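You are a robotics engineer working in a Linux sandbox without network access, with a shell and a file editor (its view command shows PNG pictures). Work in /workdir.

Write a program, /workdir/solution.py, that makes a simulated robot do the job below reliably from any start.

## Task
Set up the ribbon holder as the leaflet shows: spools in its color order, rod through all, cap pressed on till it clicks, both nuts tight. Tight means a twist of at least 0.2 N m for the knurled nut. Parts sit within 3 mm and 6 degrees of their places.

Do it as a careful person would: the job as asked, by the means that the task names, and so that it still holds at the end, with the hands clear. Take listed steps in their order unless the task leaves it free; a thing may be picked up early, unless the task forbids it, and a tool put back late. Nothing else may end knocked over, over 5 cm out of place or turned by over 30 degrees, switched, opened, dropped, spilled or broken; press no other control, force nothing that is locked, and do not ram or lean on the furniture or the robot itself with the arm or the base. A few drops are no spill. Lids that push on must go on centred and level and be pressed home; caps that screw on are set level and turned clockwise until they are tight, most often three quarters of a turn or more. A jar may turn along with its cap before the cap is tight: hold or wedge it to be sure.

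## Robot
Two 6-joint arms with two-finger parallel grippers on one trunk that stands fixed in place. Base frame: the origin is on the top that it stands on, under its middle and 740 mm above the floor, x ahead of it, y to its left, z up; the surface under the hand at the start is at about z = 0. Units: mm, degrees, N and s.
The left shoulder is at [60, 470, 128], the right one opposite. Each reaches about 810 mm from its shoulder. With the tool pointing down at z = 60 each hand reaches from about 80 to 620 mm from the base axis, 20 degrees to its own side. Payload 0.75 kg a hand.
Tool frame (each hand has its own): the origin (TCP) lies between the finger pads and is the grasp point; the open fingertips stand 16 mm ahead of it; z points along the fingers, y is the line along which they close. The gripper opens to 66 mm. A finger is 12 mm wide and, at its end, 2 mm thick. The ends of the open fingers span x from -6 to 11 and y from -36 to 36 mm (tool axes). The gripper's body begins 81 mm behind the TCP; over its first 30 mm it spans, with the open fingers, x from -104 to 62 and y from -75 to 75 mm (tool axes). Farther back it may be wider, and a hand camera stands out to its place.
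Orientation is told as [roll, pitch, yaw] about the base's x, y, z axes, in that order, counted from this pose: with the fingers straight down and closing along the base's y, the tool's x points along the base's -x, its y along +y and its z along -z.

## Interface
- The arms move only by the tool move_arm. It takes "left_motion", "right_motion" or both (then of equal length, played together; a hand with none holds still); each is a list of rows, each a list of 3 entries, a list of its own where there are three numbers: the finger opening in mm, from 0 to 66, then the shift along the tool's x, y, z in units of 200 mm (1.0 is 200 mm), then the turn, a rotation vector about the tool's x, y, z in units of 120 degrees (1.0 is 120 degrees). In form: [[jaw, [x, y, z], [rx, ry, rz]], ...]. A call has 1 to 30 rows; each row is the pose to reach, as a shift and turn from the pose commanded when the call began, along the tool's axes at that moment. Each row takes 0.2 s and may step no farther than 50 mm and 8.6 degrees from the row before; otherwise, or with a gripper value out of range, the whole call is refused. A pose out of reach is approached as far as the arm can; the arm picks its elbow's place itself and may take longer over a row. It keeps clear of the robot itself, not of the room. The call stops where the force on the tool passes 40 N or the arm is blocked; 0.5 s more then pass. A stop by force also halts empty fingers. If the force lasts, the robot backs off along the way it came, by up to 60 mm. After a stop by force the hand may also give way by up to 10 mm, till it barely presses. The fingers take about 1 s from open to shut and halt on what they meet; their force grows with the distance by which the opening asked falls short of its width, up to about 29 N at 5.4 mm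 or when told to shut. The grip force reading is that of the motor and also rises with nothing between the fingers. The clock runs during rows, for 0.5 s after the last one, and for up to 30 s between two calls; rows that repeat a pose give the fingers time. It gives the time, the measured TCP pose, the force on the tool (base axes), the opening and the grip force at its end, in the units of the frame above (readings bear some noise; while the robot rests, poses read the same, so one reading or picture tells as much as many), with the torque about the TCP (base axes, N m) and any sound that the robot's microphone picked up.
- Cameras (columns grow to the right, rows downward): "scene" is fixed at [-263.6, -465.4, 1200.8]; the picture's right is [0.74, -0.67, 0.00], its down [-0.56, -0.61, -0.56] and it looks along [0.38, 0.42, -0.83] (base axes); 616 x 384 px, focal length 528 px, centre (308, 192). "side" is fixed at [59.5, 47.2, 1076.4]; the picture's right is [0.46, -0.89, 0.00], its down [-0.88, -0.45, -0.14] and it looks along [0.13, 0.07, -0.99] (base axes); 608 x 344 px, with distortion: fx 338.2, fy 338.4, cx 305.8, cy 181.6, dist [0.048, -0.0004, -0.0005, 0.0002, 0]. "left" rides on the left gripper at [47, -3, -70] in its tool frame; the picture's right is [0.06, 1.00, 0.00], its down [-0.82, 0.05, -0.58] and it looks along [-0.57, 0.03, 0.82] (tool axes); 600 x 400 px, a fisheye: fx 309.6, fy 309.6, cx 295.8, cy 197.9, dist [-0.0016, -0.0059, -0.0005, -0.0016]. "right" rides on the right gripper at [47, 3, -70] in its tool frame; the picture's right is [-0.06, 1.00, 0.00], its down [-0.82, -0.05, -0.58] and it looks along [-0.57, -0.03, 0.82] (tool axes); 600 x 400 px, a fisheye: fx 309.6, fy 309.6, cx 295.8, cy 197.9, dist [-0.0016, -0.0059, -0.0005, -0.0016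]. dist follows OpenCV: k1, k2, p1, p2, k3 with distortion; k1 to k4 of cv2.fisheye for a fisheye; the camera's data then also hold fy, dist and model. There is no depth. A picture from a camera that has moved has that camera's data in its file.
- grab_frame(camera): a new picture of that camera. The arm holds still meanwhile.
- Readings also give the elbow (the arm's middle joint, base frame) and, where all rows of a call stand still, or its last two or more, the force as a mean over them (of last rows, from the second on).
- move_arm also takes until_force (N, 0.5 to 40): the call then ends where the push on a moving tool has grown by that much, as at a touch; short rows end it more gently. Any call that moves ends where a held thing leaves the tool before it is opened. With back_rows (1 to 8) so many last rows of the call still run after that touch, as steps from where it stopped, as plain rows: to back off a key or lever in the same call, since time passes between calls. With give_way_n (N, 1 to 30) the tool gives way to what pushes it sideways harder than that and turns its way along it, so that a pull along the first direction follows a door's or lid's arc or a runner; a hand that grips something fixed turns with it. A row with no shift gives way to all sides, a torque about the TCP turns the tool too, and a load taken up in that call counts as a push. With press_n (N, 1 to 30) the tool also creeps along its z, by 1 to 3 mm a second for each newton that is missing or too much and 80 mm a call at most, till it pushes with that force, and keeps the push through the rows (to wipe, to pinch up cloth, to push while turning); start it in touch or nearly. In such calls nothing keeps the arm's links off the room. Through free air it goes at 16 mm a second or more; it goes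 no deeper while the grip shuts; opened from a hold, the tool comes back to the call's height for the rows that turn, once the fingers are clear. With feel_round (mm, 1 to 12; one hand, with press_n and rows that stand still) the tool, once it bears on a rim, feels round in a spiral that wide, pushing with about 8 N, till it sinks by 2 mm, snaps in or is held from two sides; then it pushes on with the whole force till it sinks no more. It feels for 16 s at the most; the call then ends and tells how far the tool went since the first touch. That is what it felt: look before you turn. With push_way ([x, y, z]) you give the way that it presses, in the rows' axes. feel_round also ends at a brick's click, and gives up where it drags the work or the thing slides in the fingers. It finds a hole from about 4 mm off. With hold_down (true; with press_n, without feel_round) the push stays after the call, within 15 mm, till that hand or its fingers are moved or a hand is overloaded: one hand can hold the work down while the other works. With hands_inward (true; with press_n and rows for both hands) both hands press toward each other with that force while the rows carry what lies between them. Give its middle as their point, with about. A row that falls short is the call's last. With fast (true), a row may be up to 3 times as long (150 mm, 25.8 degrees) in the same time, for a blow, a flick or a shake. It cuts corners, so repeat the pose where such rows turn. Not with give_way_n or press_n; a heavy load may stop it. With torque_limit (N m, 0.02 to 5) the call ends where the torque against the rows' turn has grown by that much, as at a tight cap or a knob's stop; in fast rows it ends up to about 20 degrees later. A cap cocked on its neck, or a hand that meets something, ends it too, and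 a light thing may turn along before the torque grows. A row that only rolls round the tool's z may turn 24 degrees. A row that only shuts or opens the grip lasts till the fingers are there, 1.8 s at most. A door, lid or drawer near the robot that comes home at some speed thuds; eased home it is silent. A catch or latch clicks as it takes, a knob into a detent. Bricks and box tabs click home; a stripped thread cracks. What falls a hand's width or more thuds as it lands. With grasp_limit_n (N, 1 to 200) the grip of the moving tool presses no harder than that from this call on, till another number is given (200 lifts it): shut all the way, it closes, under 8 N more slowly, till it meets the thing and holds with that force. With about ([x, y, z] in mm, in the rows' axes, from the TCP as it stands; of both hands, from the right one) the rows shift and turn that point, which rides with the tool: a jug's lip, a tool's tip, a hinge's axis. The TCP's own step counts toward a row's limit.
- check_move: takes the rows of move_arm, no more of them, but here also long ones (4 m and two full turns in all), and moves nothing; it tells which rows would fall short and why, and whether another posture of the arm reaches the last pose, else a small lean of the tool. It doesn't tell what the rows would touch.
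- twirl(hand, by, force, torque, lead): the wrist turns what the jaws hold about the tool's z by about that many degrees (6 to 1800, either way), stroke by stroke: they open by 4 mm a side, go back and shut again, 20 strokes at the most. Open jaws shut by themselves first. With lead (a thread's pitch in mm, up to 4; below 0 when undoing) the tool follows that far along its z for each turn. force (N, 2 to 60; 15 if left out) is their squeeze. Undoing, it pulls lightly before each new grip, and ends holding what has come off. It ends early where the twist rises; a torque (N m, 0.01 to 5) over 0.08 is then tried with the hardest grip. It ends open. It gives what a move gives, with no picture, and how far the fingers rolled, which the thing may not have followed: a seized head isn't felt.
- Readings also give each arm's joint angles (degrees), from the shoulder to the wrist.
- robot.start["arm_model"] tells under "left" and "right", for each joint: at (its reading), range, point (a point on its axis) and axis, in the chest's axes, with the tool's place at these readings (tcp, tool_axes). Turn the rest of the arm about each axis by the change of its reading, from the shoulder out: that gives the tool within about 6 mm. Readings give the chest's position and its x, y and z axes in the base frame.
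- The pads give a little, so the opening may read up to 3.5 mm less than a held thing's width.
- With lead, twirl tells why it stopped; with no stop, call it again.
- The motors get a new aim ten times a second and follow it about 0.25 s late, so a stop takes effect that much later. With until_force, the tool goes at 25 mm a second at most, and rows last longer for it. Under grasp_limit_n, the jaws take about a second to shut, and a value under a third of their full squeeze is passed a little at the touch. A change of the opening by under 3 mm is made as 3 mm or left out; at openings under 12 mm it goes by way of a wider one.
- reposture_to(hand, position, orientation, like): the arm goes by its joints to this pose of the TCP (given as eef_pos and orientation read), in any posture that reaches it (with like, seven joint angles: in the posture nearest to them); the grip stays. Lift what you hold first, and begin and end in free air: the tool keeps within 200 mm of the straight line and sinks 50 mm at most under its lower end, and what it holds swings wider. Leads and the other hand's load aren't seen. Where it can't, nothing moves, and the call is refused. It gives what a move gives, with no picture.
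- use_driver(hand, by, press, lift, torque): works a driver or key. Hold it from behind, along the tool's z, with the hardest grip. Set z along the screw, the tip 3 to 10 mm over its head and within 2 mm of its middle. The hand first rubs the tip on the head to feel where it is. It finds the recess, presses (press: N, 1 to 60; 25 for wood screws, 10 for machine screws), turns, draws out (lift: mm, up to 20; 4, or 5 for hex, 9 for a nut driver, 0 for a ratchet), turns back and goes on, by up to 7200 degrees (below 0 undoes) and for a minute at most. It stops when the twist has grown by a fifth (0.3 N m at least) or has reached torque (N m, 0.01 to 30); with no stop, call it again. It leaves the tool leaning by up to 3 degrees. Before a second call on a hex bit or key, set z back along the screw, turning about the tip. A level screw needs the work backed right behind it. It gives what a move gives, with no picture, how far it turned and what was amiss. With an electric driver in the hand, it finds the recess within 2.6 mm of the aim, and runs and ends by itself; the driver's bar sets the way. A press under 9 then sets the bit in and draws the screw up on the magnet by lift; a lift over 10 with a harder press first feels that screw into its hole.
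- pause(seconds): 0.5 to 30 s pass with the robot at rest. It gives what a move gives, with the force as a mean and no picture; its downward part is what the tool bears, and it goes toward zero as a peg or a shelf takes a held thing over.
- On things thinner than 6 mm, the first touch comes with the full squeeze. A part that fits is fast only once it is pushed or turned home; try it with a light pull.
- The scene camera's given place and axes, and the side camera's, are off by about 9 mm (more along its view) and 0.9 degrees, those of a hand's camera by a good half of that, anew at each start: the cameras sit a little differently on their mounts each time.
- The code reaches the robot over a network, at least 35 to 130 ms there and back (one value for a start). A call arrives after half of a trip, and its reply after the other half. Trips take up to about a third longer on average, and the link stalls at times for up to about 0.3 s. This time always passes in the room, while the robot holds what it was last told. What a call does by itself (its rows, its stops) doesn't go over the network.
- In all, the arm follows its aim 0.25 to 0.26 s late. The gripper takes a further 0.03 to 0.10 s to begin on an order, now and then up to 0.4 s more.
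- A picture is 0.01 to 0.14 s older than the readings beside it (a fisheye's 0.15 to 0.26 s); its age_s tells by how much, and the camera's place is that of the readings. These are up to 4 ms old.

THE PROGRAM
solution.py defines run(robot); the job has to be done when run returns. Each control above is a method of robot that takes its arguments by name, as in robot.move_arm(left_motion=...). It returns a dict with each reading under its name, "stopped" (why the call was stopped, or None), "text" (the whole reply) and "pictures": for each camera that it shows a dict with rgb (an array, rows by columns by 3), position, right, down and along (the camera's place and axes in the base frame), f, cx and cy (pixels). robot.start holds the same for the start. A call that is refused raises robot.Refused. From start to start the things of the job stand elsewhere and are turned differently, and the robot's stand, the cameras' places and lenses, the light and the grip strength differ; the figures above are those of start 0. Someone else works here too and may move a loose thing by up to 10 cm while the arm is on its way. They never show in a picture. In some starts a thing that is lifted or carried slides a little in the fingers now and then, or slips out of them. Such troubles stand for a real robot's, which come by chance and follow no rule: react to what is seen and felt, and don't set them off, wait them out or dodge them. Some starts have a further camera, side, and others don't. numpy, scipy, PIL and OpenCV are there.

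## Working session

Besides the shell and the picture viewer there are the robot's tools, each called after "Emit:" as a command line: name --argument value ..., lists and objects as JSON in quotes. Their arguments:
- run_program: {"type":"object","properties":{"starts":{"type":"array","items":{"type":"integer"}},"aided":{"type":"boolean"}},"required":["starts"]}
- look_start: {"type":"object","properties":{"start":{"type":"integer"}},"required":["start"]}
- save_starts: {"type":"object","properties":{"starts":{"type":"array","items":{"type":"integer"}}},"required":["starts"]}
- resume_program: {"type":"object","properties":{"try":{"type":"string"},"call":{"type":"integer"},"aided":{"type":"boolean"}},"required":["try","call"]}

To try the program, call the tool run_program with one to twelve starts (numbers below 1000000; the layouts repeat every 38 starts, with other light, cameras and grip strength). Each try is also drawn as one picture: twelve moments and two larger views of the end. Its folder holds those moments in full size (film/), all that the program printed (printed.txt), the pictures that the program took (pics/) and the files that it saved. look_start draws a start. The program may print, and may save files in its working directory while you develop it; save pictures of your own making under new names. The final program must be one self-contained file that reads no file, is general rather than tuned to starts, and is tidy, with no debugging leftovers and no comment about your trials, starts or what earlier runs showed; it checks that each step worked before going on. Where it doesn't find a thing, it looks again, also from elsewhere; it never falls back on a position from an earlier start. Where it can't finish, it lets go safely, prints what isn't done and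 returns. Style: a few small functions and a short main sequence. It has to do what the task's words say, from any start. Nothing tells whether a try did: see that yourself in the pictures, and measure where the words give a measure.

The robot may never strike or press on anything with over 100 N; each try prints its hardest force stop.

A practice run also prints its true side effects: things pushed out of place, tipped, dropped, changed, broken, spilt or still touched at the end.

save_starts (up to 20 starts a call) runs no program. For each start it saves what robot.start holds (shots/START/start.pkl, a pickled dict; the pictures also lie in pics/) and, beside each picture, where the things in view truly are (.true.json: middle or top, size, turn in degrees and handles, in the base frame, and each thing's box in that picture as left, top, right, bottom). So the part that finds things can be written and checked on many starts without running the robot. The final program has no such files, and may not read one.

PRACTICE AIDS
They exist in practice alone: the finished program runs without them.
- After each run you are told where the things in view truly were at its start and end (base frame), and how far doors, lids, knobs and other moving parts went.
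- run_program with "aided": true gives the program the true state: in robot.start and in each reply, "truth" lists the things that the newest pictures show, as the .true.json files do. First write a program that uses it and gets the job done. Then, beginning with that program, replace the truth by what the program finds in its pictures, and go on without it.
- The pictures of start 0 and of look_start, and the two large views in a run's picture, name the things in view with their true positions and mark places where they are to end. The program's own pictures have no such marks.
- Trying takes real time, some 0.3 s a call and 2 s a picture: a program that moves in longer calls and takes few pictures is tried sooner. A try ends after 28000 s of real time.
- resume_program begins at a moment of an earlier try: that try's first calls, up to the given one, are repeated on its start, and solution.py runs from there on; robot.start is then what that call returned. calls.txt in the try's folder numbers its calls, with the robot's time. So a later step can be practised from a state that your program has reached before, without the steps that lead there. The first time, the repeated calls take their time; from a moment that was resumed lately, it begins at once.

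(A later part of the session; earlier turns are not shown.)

```bash
cd /workdir && cat src/a_geometry.py src/b_shapes.py src/c_parts.py src/d_vision.py
```

```text
import re
from collections import namedtuple
from contextlib import suppress
from copy import copy
from functools import lru_cache
from itertools import product

import cv2
import numpy as np
from scipy.ndimage import gaussian_filter1d
from scipy.spatial import ConvexHull
from scipy.spatial.transform import Rotation

# ---------------------------------------------------------------- poses (4 x 4; mm and degrees)

X, Y, Z = np.eye(3)
DOWN = np.diag([-1.0, 1.0, -1.0, 1.0])


def pose(shift=(0, 0, 0), turn=(0, 0, 0)):
    """The pose with this position and rotation vector."""
    result = np.eye(4)
    result[:3, :3] = cv2.Rodrigues(np.radians(np.asarray(turn, float)))[0]
    result[:3, 3] = shift
    return result


def twist(frame):
    """Position and rotation vector of a pose, as six numbers."""
    return np.r_[frame[:3, 3], Rotation.from_matrix(frame[:3, :3]).as_rotvec(degrees=True)]


def inv(frame):
    return np.linalg.inv(frame)


def apply(frame, points):
    return np.asarray(points, float) @ frame[:3, :3].T + frame[:3, 3]


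def unit(vector):
    return vector / (np.linalg.norm(vector, axis=-1, keepdims=True) + 1e-12)


def norm(vector):
    return float(np.linalg.norm(vector))


def shifted(frame, shift):
    return pose(shift) @ frame


def turned(frame, turn):
    return pose(frame[:3, 3], turn) @ shifted(frame, -frame[:3, 3])


def heading(vector):
    return float(np.degrees(np.arctan2(vector[1], vector[0])))


def wrap(angle, period=360):
    return (angle + period / 2) % period - period / 2


def angle_between(a, b):
    return float(np.degrees(np.arccos(np.clip(unit(a) @ unit(b), -1, 1))))


# ---------------------------------------------------------------- shapes


def box(xs, ys, zs):
    return np.array([[x, y, z] for x in xs for y in ys for z in zs], float)


def circle(radius, sides=32):
    angles = np.arange(sides) * 2 * np.pi / sides
    return radius * np.c_[np.cos(angles), np.sin(angles)]


def lathe(axis, profile, at=(0, 0, 0), sides=32):
    """Corners of a convex body of revolution; profile lists (place along the axis, radius)."""
    return np.vstack([np.insert(circle(radius, sides), axis, place, axis=1) for place, radius in profile]) + at


def rounded(end, radius, fillet):
    """The profile of a cylinder's end with a rounded edge."""
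    return [(end - np.sign(end) * fillet * (1 - sin), radius - fillet * (1 - cos)) for cos, sin in circle(1.0, 12)[:4]]


def plate(half_width, ys, bottom, top, top_radius, bottom_radius=0.0):
    """Corners of an upright plate across y, with rounded corners."""
    arc = circle(1.0, 16)[:5]
    outline = np.vstack([[half_width - top_radius, top - top_radius] + arc * top_radius,
                         [half_width - bottom_radius, bottom + bottom_radius] + arc * [1, -1] * bottom_radius])
    return np.array([[side * x, y, z] for x, z in outline for side in (-1, 1) for y in ys])


def hull_edges(corners):
    """Face planes of a convex body, and its edges as (start, end, one face's normal, the other's)."""
    hull = ConvexHull(corners)
    edges = []
    for face, (triangle, others) in enumerate(zip(hull.simplices, hull.neighbors)):
        for k, other in enumerate(others):
            first, second = hull.equations[[face, other], :3]
            if other > face and first @ second < 0.9999:
                edges.append([*corners[np.delete(triangle, k)], first, second])
    return np.unique(hull.equations.round(6), axis=0), np.array(edges)


def rim_edges(axis, side, centre, radius):
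    """The edges round the mouth of a hole in a face that looks along side * axis."""
    ring = lathe(axis, [(0, radius)], sides=16 if radius < 8 else 32)
    after = np.roll(ring, -1, axis=0)
    normal = np.tile(np.eye(3)[axis] * side, (len(ring), 1))
    scale = radius / norm(ring[0] + after[0]) * 2
    return np.stack([ring * scale + centre, after * scale + centre, normal, -unit(ring + after)], axis=1)


def along_edges(edges, step):
    """Points spread along edges, and the edge of each."""
    counts = np.maximum(1, np.linalg.norm(edges[:, 1] - edges[:, 0], axis=1) / step).astype(int)
    part = np.concatenate([(np.arange(n) + 0.5) / n for n in counts])[:, None]
    index = np.repeat(np.arange(len(edges)), counts)
    return edges[index, 0] + part * (edges[index, 1] - edges[index, 0]), index


class Shape:
    """A rigid thing of convex bodies, with points along its edges; those of blank bodies are not looked for."""

    def __init__(self, colour, bodies, holes=(), blank=(), step=2.0):
        self.colour = colour
        self.solids, outlines = zip(*[hull_edges(body) for body in (*bodies, *blank)])
        self.corners = np.vstack([*bodies, *blank])
        self.skin = np.vstack([self.corners, along_edges(np.vstack(outlines), 4)[0]])
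        self.bounds = self.corners.min(0), self.corners.max(0)
        rims = [rim_edges(*hole) for hole in holes]
        edges = np.vstack([*outlines[:len(bodies)], *rims])
        points, index = along_edges(edges, step)
        start, end, first, second = edges[index].transpose(1, 0, 2)
        of_hole, aside = index >= len(edges) - sum(map(len, rims)), 0.3 * unit(first - second)
        keep = of_hole | (np.minimum(self.distances(points + aside), self.distances(points - aside)) > -0.01)
        self.points, self.tangents = points[keep], unit(end - start)[keep]
        self.faces, self.of_hole = np.stack([first, second], axis=1)[keep], of_hole[keep]
        self.sharp = (self.faces[:, 0] * self.faces[:, 1]).sum(1) < 0.8

    def distances(self, points):
        """How far points are outside the shape, at least."""
        return np.min([(points @ planes[:, :3].T + planes[:, 3]).max(1) for planes in self.solids], axis=0)

    def depth(self, eye, rays):
        """How far each ray goes from the eye, in its own lengths, until it meets the shape."""
        nearest = np.full(len(rays), np.inf)
        for planes in self.solids:
            slope = rays @ planes[:, :3].T
            reach = -(planes[:, :3] @ eye + planes[:, 3]) / np.where(np.abs(slope) < 1e-9, 1e-9, slope)
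            enter = np.where(slope < -1e-9, reach, 0).max(1)
            leave = np.where(slope < -1e-9, np.inf, reach).min(1)
            nearest = np.minimum(nearest, np.where(enter < leave, enter, np.inf))
        return nearest



def gap(first, second, enough=15.0):
    """The least distance between two things, each a shape and its pose; below zero if they overlap."""
    least = enough
    for (shape, frame), (other, other_frame) in ((first, second), (second, first)):
        points = apply(inv(other_frame) @ frame, shape.skin)
        points = points[((points > other.bounds[0] - enough) & (points < other.bounds[1] + enough)).all(1)]
        least = min(least, other.distances(points).min(initial=enough))
    return least

# ---------------------------------------------------------------- the parts
# The holder's frame lies on the table under the rod's middle; y runs along the rod, the studs stand at -x.

TABLE, FLOOR, RAIL_TOP, ROD_HEIGHT, WALL_TOP = -1.3, 10.0, 24.1, 39.0, 59.0
WALL_IN, WALL_OUT, PITCH, ROD_LENGTH = 93.15, 101.2, 38.0, 230.3
STUD_X, STUD_Y, COLLAR_TOP, STUD_TOP = -77.7, 82.2, 19.0, 39.0
NUT_HEIGHT, NUT_TRAVEL = 38.5, 6.0


def make_holder():
    bodies, blank, holes = [box((-98.3, 42.1), (-WALL_OUT, WALL_OUT), (0, FLOOR))], [], []
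    for side in (-1, 1):
        bodies += [plate(42.1, (side * WALL_IN, side * WALL_OUT), FLOOR - 1, WALL_TOP, 8.4),
                   box((-87.2, -63.4), (side * 100, side * 123.2), (0, 1.5)),
                   box((side * 35.2, side * 42.1), (-94, 94), (FLOOR - 1, RAIL_TOP))]
        bodies += [box((side * 26.25, side * 36), (bay * PITCH - 16.55, bay * PITCH + 16.55), (FLOOR - 1, RAIL_TOP))
                   for bay in range(-2, 3)]
        blank += [lathe(2, [(FLOOR, 8), (COLLAR_TOP, 8)], (STUD_X, side * STUD_Y, 0), 12),
                  lathe(2, [(FLOOR, 3.2), (STUD_TOP, 3.2)], (STUD_X, side * STUD_Y, 0), 8)]
        holes += [(1, side, (0, side * WALL_OUT, ROD_HEIGHT), 5.45), (1, -side, (0, side * WALL_IN, ROD_HEIGHT), 5.45)]
    return Shape('holder', bodies, holes, blank, step=2.5)


def finger_pair(opening, outline):
    """Two bodies; the outline lists corners of a finger's inner face as (x, z, thickness)."""
    return [np.array([[x, side * (opening / 2 + y), z] for x, z, thick in outline for y in (0, thick)])
            for side in (-1, 1)]


@lru_cache
def make_fingers(opening):
    """Both fingers in the tool's frame, as its camera sees them."""
    tips = finger_pair(opening, ((-1.3, 15.9, 1.5), (8.6, 15.9, 1.5), (22.3, -40, 17.3), (-11.4, -40, 17.3)))
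    roots = finger_pair(opening - 1, ((-13, -34, 20), (23, -34, 20), (34, -50, 20), (34, -66, 20), (-20, -66, 20)))
    return Shape('dark', tips, blank=roots, step=1.0)


@lru_cache
def finger_bulk(opening):
    """The room that both fingers take up."""
    return Shape('dark', finger_pair(opening, ((-1.5, 15.9, 1.8), (8.6, 15.9, 1.8), (21, -35, 21), (-21.5, -35, 21),
                                               (-29, -54, 22), (-29, -66, 22), (28.5, -66, 22))), step=50)


def spins(axis, step):
    return [pose(turn=axis * angle) for angle in range(0, 360, step)]


def grip(centre, closing, tilt=0.0):
    """A tool pose in a part's frame: down on it, closing along a level heading, tilted about that line."""
    return pose(centre, Z * (closing - 90)) @ DOWN @ pose(turn=Y * tilt)


def nut_grip(tilt, depth):
    """A grip across a nut, with the fingertips' lowest corner near its axis and so far below its middle."""
    lean = 5 * np.sin(np.radians(tilt))
    return grip((-lean, 0, lean - depth), 90, tilt) @ pose((-2.5, 0, -16))


class Kind:
    """A kind of part.

    rests: ways to lie, each a pose over the ground with what then carries the part
    yaws, area: groups of headings, in each of which the best is tried, and the size of the patch of its first colour
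    symmetries: turns that leave it the same
    grips: tool poses in its frame, each with the width between the fingers and a cost
    lead: the shift from its seat at which putting it in begins
    rough: the shape as it looks from afar"""

    def __init__(self, name, shape, rests, yaws, area, symmetries, grips, lead, rough=None):
        self.name, self.shape, self.rests, self.yaws, self.area = name, shape, rests, yaws, area
        self.symmetries, self.grips, self.lead, self.rough = symmetries, grips, lead, rough or shape


def lying(height, turn=(0, 0, 0), support=None):
    return pose(Z * height, turn), support and Shape('wood', [box(*support)])


def make_spool(colour):
    discs = [lathe(1, [(start, radius), (end, radius)], sides=40)
             for start, end, radius in ((-14.1, -12.8, 28), (-12.8, 12.8, 27), (12.8, 14.1, 28))]
    rings = [(1, side, (0, side * 14.1, 0), radius) for side in (-1, 1) for radius in (11.4, 13.5, 25.85)]
    by_rims = [(grip((0, 0, 0), 0, tilt) @ pose((-1.5, 0, -8)), 56, abs(tilt)) for tilt in (0, -45, 45)]
    by_faces = grip((0, 0, 20), 90) @ pose(-X * 3), 28, 30
    return Kind(
        f'{colour} spool', Shape(f'{colour} white', discs, rings),
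        rests=[lying(33, support=((-30, 30), (-28, 28), (-33, -19))), lying(28), lying(14, X * 90)],
        yaws=[range(0, 180, 12)], area=(500, 4500),
        symmetries=[roll @ flip for roll in spins(Y, 10) for flip in spins(Z, 180)],
        grips=[*by_rims, by_faces], lead=Z * 62,
        rough=Shape(colour, discs[1:2], [(1, side, (0, side * 12.8, 0), 11.8) for side in (-1, 1)]))


HOLDER = make_holder()
HAND = Shape('dark', [box((-18, 18), (-76, 76), (-95, -68)), box((18, 64), (-14, 14), (-88, -64)),
                      box((-114, -30), (-33, 33), (-132, -84)), box((-40, 40), (-40, 40), (-220, -92))], step=50)
LEAFLET = Shape('white', [np.array([[x, y, z] for x, z in ((0, 0), (193, 0), (152, 265)) for y in (-210, 210)])],
                step=5)
SPOOLS = {colour: make_spool(colour) for colour in ('red', 'orange', 'yellow', 'green', 'blue')}
DIVIDER = Kind(
    'divider', Shape('white', [plate(34.6, (-2.1, 2.1), -28, 16, 7.5, 1)],
                     [(1, side, (0, side * 2.1, 0), 7.2) for side in (-1, 1)], step=1.5),
    rests=[lying(33, support=((-30, 30), (-17, 17), (-33, -17))), lying(28), lying(2, X * 90)],
    yaws=[range(0, 180, 6)], area=(150, 9000), symmetries=spins(Z, 180),
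    grips=[(grip((0, 0, 8), 90, tilt) @ pose((-3, 0, -6)), 4, 0) for tilt in (0, -15, 15, -30, 30)], lead=Z * 28)
ROD = Kind(
    'rod', Shape('dark white steel', [lathe(1, [*rounded(-12, 10.85, 2.2), (11.3, 10.85)]),
                                      lathe(1, [(10, 4.85), (221, 4.85), (ROD_LENGTH, 2.4)], sides=24)]),
    rests=[lying(22, support=((-16, 16), (20, 195), (-22, 2))), lying(11, X * -1.6)],
    yaws=[range(0, 360, 3)], area=(250, 1200), symmetries=spins(Y, 10),
    grips=[(grip((0, 0, 0), 180, tilt) @ pose((-3, 0, -7)), 22, cost)
           for tilt, cost in ((-15, 35), (-25, 0), (-35, 0), (-45, 0), (-55, 0))], lead=Y * -239 + Z * 8)
CAP = Kind(
    'cap', Shape('dark', [lathe(1, [(-11.5, 11.6), *rounded(11.5, 11.6, 4.1)])], [(1, -1, (0, -11.5, 0), 5.5)], step=1),
    rests=[lying(11.3), lying(12, X * -90)],
    yaws=[range(-90, 0, 15), range(0, 90, 15)], area=(250, 1200), symmetries=spins(Y, 10),
    grips=[(grip((0, 2, 0), closing, way * tilt) @ pose((-3, 0, -8)), 22, cost)
           for closing, way, cost in ((0, -1, 0), (180, 1, 40)) for tilt in (25, 35, 50)], lead=Y * 32)
BAR = Kind(
    'guide bar', Shape('pink', [box((-9, 9), (-97.1, 97.1), (-5.4, 5.4))],
                       [(2, side, (0, end * STUD_Y, side * 5.4), 3.55) for side in (-1, 1) for end in (-1, 1)]),
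    rests=[lying(5.5), lying(9, Y * 90)],
    yaws=[range(0, 180, 3)], area=(1000, 6500),
    symmetries=[roll @ flip for roll in spins(Y, 180) for flip in spins(Z, 180)],
    grips=[(grip((0, along, -2.5), 180, tilt) @ pose(-Z * (16 + abs(tilt) / 8)), 18, cost)
           for along, cost in ((20, 0), (0, 5), (45, 6), (-25, 11), (-50, 17), (72, 90), (-72, 95))
           for tilt in (0, -15, 15, -30, 30)], lead=Z * 34)
NUT_HEAD, NUT_NECK = lathe(2, [(-5.7, 13.25), (4.3, 13.25)]), lathe(2, [(-8.7, 7.6), (-5.5, 7.6)], sides=16)
NUT_FACE, NUT_HOLE = lathe(2, [(3.8, 13.25), (4.3, 13.25)]), (2, 1, (0, 0, 4.3), 3.1)
TURN_OVER = pose(turn=Y * 180)
NUT = Kind(
    'nut', Shape('brass', [NUT_FACE], [NUT_HOLE], [NUT_HEAD - Z * 0.1, NUT_NECK], step=1),
    rests=[lying(8.7), lying(13.25, X * 90), lying(13.25, X * -90)],
    yaws=[range(0, 180, 20)], area=(200, 1200), symmetries=spins(Z, 15),
    grips=[*((nut_grip(tilt, 6.3), 26.5, tilt * 5) for tilt in (0, 20, 40)),
           (TURN_OVER @ nut_grip(40, 2.6), 26.5, 200)],
    lead=Z * 23, rough=Shape('brass', [NUT_HEAD, NUT_NECK], [NUT_HOLE], step=1))
PARTS = {BAR: 1, NUT: 2, **{spool: 1 for spool in SPOOLS.values()}, ROD: 1, CAP: 1, DIVIDER: 4}

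# ---------------------------------------------------------------- pictures

# hue from, hue to, least and most saturation, least and most brightness (the table's is 1)
< truncated lines 315-350 >
...0, -1)
        cv2.rectangle(self.clear, (0, 0), (self.clear.shape[1] - 1, self.clear.shape[0] - 1), 0.0, 7)

    def bend(self, angle):
        return angle * (1 + sum(k * angle ** (2 * n + 2) for n, k in enumerate(self.data['dist'])))

    def project(self, points):
        local = apply(inv(self.frame), points)
        radius = np.hypot(local[..., 0], local[..., 1]) + 1e-9
        angle = np.minimum(np.arctan2(radius, local[..., 2]), 1.4)
        return local[..., :2] * (self.bend(angle) / radius)[..., None] * self.focal + self.centre

    def rays(self, pixels):
        offset = (np.asarray(pixels, float) - self.centre) / self.focal
        angle = bent = np.linalg.norm(offset, axis=-1, keepdims=True)
        for _ in range(4):
            angle = angle + bent - self.bend(angle)
        return np.concatenate([unit(offset) * np.sin(angle), np.cos(angle)], axis=-1) @ self.frame[:3, :3].T

    def at_height(self, pixels, height):
        rays = self.rays(pixels)
        return self.frame[:3, 3] + rays * (height - self.frame[2, 3]) / np.minimum(rays[..., 2:], -1e-3)

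    def slant(self, points):
        """The angle from the vertical at which the camera sees points."""
        return np.degrees(np.arccos(unit(self.frame[:3, 3] - points)[..., 2]))

    def covered(self, shape, frame):
        """Which pixels a shape covers."""
        rows, columns = self.clear.shape
        rays = self.rays(np.mgrid[1.5:columns:4, 1.5:rows:4].T.reshape(-1, 2)) @ frame[:3, :3]
        hit = np.isfinite(shape.depth(apply(inv(frame), self.frame[:3, 3]), rays))
        return cv2.dilate(cv2.resize(np.float32(hit).reshape(-1, columns // 4), (columns, rows)), None, iterations=2)

    def shows(self, pixels):
        return sample(self.clear, pixels) > 0.6

    def unhidden(self, points, things):
        """Which points lie behind none of the things."""
        free = np.ones(len(points), bool)
        for shape, frame in things:
            eye = apply(inv(frame), self.frame[:3, 3])
            free[free] = shape.depth(eye, apply(inv(frame), points[free]) - eye) > 0.995
        return free

    def mask(self, colour):
        """How well each pixel matches a colour, from 0 to 1."""
        if ' ' in colour and colour not in self.masks:
            self.masks[colour] = np.max([self.mask(each) for each in colour.split()], axis=0)
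        if colour not in self.masks:
            hue, saturation, value = cv2.split(self.hsv)
            low, high, pale, deep, dim, bright = COLOURS[colour]
            fits = ramp(saturation, pale, 0.02 + 0.2 * abs(pale)) * ramp(-saturation, -deep, 0.08)
            fits *= ramp(value, dim, 0.1) * ramp(-value, -bright, 0.15)
            if high - low < 360:
                fits *= ramp(-np.abs(wrap(hue - (low + high) / 2)), (low - high) / 2, 8)
            if colour == 'dark':
                fits *= 1 - self.mask('holder')
            self.masks[colour] = fits.astype(np.float32)
        return self.masks[colour]


def sample(image, pixels):
    if pixels.size == 0:
        return np.zeros(pixels.shape[:-1] + image.shape[2:], np.float32)
    grid = np.float32(pixels).reshape(-1, pixels.shape[-2], 2)
    values = cv2.remap(image, grid, None, cv2.INTER_LINEAR, borderMode=cv2.BORDER_REPLICATE)
    return values.reshape(pixels.shape[:-1] + image.shape[2:])


# ---------------------------------------------------------------- fitting shapes to edges


def visible_edges(picture, shape, frame, outline_only):
    """Edge points that should show: their indices, pixels, outward normals and which lie on the outline."""
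    eye = apply(inv(frame), picture.frame[:3, 3])
    facing = (shape.faces * unit(eye - shape.points)[:, None]).sum(2)
    contour = (facing.prod(1) < 0) & (outline_only | (facing.max(1) > 0.12 * shape.sharp)) & ~shape.of_hole
    crease = shape.sharp & (facing.min(1) > 0.2) | shape.of_hole & (facing[:, 0] > 0.2)
    index = np.flatnonzero(contour if outline_only else contour | crease)
    index = index[picture.unhidden(apply(frame, shape.points[index]), [(shape, frame)])]
    points = apply(frame, shape.points[index])
    pixels = picture.project(points)
    along = unit(picture.project(points + 0.1 * shape.tangents[index] @ frame[:3, :3].T) - pixels)
    normals = along[:, ::-1] * [1, -1]
    outward = picture.project(points + 0.1 * shape.faces[index].sum(1) @ frame[:3, :3].T) - pixels
    normals *= np.sign((normals * outward).sum(1))[:, None]
    beyond = picture.rays(pixels + 3 * normals) @ frame[:3, :3]
    outline = contour[index] & np.isinf(shape.depth(eye, beyond))
    keep = outline if outline_only else np.ones(len(index), bool)
    return index[keep], pixels[keep], normals[keep], outline[keep]


def match_edges(picture, shape, frame, reach):
    """Looks up to reach pixels across each edge; returns points, pixels found, normals and weights."""
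    coarse = reach > 5
    edges = visible_edges(picture, shape, frame, coarse)
    seen = picture.shows(edges[1]) & picture.unhidden(apply(frame, shape.points[edges[0]]), picture.hiding)
    index, pixels, normals, outline = (part[seen] for part in edges)
    if len(index) == 0:
        return np.zeros((0, 3)), pixels, normals, np.zeros(0)
    stride = 1.0 if coarse else 0.5
    steps = np.arange(-reach - 3, reach + 3.1, stride)
    lines = pixels[:, None] + steps[:, None] * normals[:, None]
    fits = sample(picture.mask(shape.colour), lines)
    before, after = np.roll(fits, int(2.5 / stride), 1), np.roll(fits, -int(2.5 / stride), 1)
    if coarse:
        strength = -gaussian_filter1d(fits, 1.5, axis=1, order=1) * 0.5
    else:
        along = normals[:, None, ::-1] * [1, -1]
        colours = sum(sample(picture.rgb, lines + k * along) for k in (-1.2, 0, 1.2)) / 3
        slope = gaussian_filter1d(colours, 1.4, axis=1, order=1) / stride
        grey = slope.mean(2)
        strength = np.sqrt(grey ** 2 + 3 * ((slope - grey[..., None]) ** 2).sum(2))
    peak = (strength >= np.roll(strength, 1, 1)) & (strength > np.roll(strength, -1, 1)) & (np.abs(steps) <= reach)
    gate = np.where(outline[:, None], np.clip(1.5 * (before - after), 0, 1), np.maximum(before, after))
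    if 'steel' in shape.colour and not coarse:
        gate = np.maximum(gate, 0.7)
    score = np.minimum(strength, 0.12) * gate * peak * picture.shows(lines)
    rows, best = np.arange(len(index)), np.clip((score * np.exp(-(steps / reach) ** 2)).argmax(1), 1, len(steps) - 2)
    low, top, high = (strength[rows, best + k] for k in (-1, 0, 1))
    offset = steps[best] + stride * np.clip(0.5 * (high - low) / (2 * top - low - high + 1e-9), -1, 1)
    return shape.points[index], pixels + offset[:, None] * normals, normals, ramp(score[rows, best], 0.035, 0.05)


def edge_system(picture, matches, frame, pivot):
    """Edge misses in pixels, and how they change as the thing moves about the pivot."""
    local, found, normals, _ = matches
    points = apply(frame, local)
    pixels = picture.project(points)
    pull = np.stack([((picture.project(points + 0.01 * axis) - pixels) * normals).sum(1) * 100
                     for axis in pivot[:3, :3].T], axis=1)
    turn = np.cross(apply(inv(pivot), points), pull) * np.pi / 180
    return ((found - pixels) * normals).sum(1), np.c_[pull, turn]


class Fit:
    """A fitted pose, the share of edges that agree with it, their number and what they tell about it."""

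    def __init__(self, frame, share, count, information):
        self.frame, self.share, self.count, self.information = frame, share, count, information
        self.merit = share * count


def fit(shape, pictures, guess, sigma, reaches=(12, 8, 4, 3, 2), pivot=None):
    """Moves a shape from a guess onto its edges; sigma is the guess's doubt along and about the pivot's axes."""
    pivot = guess if pivot is None else pivot
    offset, prior, change = inv(pivot) @ guess, np.diag(1.0 / np.square(sigma)), np.zeros(6)
    for reach in reaches:
        matches = [match_edges(picture, shape, pivot @ offset, reach) for picture in pictures]
        trust = np.concatenate([match[3] for match in matches])
        for scale in (0.6, 0.35, 0.25):
            systems = [edge_system(p, m, pivot @ offset, pivot) for p, m in zip(pictures, matches)]
            miss, slope = (np.concatenate(part) for part in zip(*systems))
            weight = trust / (1 + (miss / (scale * reach)) ** 2) ** 2 / max(1.0, reach / 3) ** 2
            information = slope.T @ (slope * weight[:, None])
            step = np.linalg.solve(information + prior, slope.T @ (weight * miss) - prior @ change)
            change += step
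            pivot = pivot @ pose(step[:3], step[3:])
    agree = int(((np.abs(miss) < 1.0) & (trust > 0.3)).sum())
    return Fit(pivot @ offset, agree / max(1, len(miss)), agree, information)


def best_fit(shape, pictures, guesses, *settings):
    return max((fit(shape, pictures, guess, *settings) for guess in guesses), key=lambda each: each.merit)


def outline_scores(shape, picture, frame, shifts):
    """For each shift of a pose: how well the outline frames the shape's colour, and how much of it shows."""
    index, _, normals, _ = visible_edges(picture, shape, frame, True)
    if len(index) < 8:
        return np.zeros((2, len(shifts)))
    some = slice(None, None, 1 + len(index) // 70)
    pixels = picture.project(apply(frame, shape.points[index[some]]) + shifts[:, None])
    mask, shown = picture.mask(shape.colour), picture.shows(pixels)
    steps = sum(sample(mask, pixels - k * normals[some]) - sample(mask, pixels + k * normals[some]) for k in (1.5, 4))
    return (steps * shown).mean(1) / 2, shown.mean(1)


def level_grid(span, stride):
    steps = np.arange(-span, span + 0.1, stride)
    return np.array([[x, y, 0] for x in steps for y in steps])


def seek(shape, pictures, guess, shifts, yaws=(0,), most=1):
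    """The shifts and turns of a guess, apart from each other, whose outlines best frame the shape's colour."""
    frames = [turned(guess, Z * yaw) for yaw in yaws]
    scores = np.array([sum(outline_scores(shape, picture, frame, shifts)[0] for picture in pictures)
                       for frame in frames])
    best = []
    while len(best) < most and (not best or scores.max() > 0.2):
        turn, place = np.unravel_index(scores.argmax(), scores.shape)
        best.append(shifted(frames[turn], shifts[place]))
        scores[:, np.linalg.norm(shifts - shifts[place], axis=1) < 25] = -1
    return best


def blobs(picture, colour, height):
    """For each patch of a colour, the 3 mm cells that it would cover if it lay at that height."""
    mask = cv2.morphologyEx(np.uint8(picture.mask(colour) * picture.clear > 0.5), cv2.MORPH_OPEN, np.ones((3, 3)))
    count, labels = cv2.connectedComponents(cv2.morphologyEx(mask, cv2.MORPH_CLOSE, np.ones((7, 7))))
    for label in range(1, count):
        points = picture.at_height(np.argwhere(labels == label)[:, ::-1], height)
        points = points[picture.slant(points) < 52]
        if len(points) > 40:
            cells = np.unique((points[:, :2] / 3).round(), axis=0) * 3
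            yield np.c_[cells, np.zeros(len(cells))]


def contrast(shape, pictures, frame):
    """How well a shape's outline frames its colour in the pictures, up to 1."""
    framed, shown = sum(np.ravel(outline_scores(shape, picture, frame, np.zeros((1, 3)))) for picture in pictures)
    return framed / max(shown, 0.5)


def refit(kind, pictures, guess, doubt=5.0):
    """Fits a resting part anew; returns a score up to 1 and its pose."""
    points = apply(guess, kind.rough.points[::5])
    pictures = [picture for picture in pictures if picture.shows(picture.project(points)).mean() > 0.4]
    pictures.sort(key=lambda picture: picture.slant(points.mean(0)))
    pictures = pictures[:1] + [picture for picture in pictures[1:2] if picture.slant(points.mean(0)) < 40]
    if not pictures:
        return 0.0, guess
    nearest = min(norm(picture.frame[:3, 3] - guess[:3, 3]) for picture in pictures)
    reaches = [reach for reach in (30, 20, 12, 8, 6) if reach < 600 * doubt / nearest] + [4, 3, 2]
    sigma = doubt, doubt, 1, 0.3, 0.3, 8
    found = fit(kind.rough, pictures, guess, sigma, reaches, pose(guess[:3, 3]))
    if nearest < 160 and kind.shape is not kind.rough:
        fine = fit(kind.shape, pictures, found.frame, sigma, (4, 3, 2), pose(found.frame[:3, 3]))
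        found = fine if fine.count > found.count / 2 else found
    return found.share * contrast(kind.rough, pictures, found.frame), found.frame


def way_up(picture, frame):
    """The pose of a nut that lies flat; it is upside down if its upper face shows the neck's step."""
    rings = np.array([lathe(2, [(4.7, radius)], frame[:3, 3]) for radius in np.arange(5.6, 9.7, 0.8)])
    shades = sample(picture.hsv[..., 2], picture.project(rings))
    upturned = np.abs(np.diff(shades, axis=0)).max(0).mean() > 0.055 * shades.mean()
    log('  relief', 10 * np.abs(np.diff(shades, axis=0)).max(0).mean() / shades.mean())
    if upturned == (frame[2, 2] < 0):
        return frame
    return shifted(frame, Z * (-4 if upturned else 4)) @ TURN_OVER


def way_round(picture, frame):
    """The pose of a cap; it is turned end for end unless its hole shows where it should."""
    facing = unit(picture.frame[:3, 3] - frame[:3, 3]) @ frame[:3, 1]
    rings = np.array([lathe(1, [(np.sign(facing) * 11.5, radius)]) for radius in (2, 7.5)])
    middle, rim = np.median(sample(picture.hsv[..., 2], picture.project(apply(frame, rings))), axis=1)
    log('  hole', facing, middle / rim)
    return frame @ pose(turn=X * 180) if abs(facing) > 0.35 and (middle < 0.6 * rim) == (facing > 0) else frame


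def sightings(kind, rest, pictures, ground):
    """Where the pictures may show a part that rests in this way, as (score, pose)."""
    colour, (least, most) = kind.rough.colour.split()[0], kind.area
    patches = [(picture.slant(cells.mean(0)), picture, cells) for picture in pictures
               for cells in blobs(picture, colour, rest[2, 3]) if least < 9 * len(cells) < most]
    tried = []
    for _, picture, cells in sorted(patches, key=lambda patch: patch[0]):
        middle = cells.mean(0)
        if ground(middle) is None or sum(norm(middle - other) < 10 for other in tried) > 1:
            continue
        tried.append(middle)
        shifts = (cells - middle)[::1 + len(cells) // 300]
        for yaws in kind.yaws:
            for guess in seek(kind.rough, [picture], shifted(rest, middle + Z * ground(middle)), shifts, yaws, 4):
                if contrast(kind.rough, [picture], guess) > 0.2:
                    yield refit(kind, pictures, guess)


def table_gains(rgb):
    """Gains that give the table, which fills most of a picture's upper part, its known colour."""
    pixels = np.float32(rgb[10:140, 60:540]).reshape(-1, 3) + 1
    plain = (pixels.min(1) > 0.62 * pixels.max(1)) & (pixels.max(1) > 60) & (pixels[:, 2] > 0.9 * pixels[:, 1])
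    return TABLE_RGB / np.median(pixels[plain] if plain.sum() > 2000 else pixels, axis=0)
```

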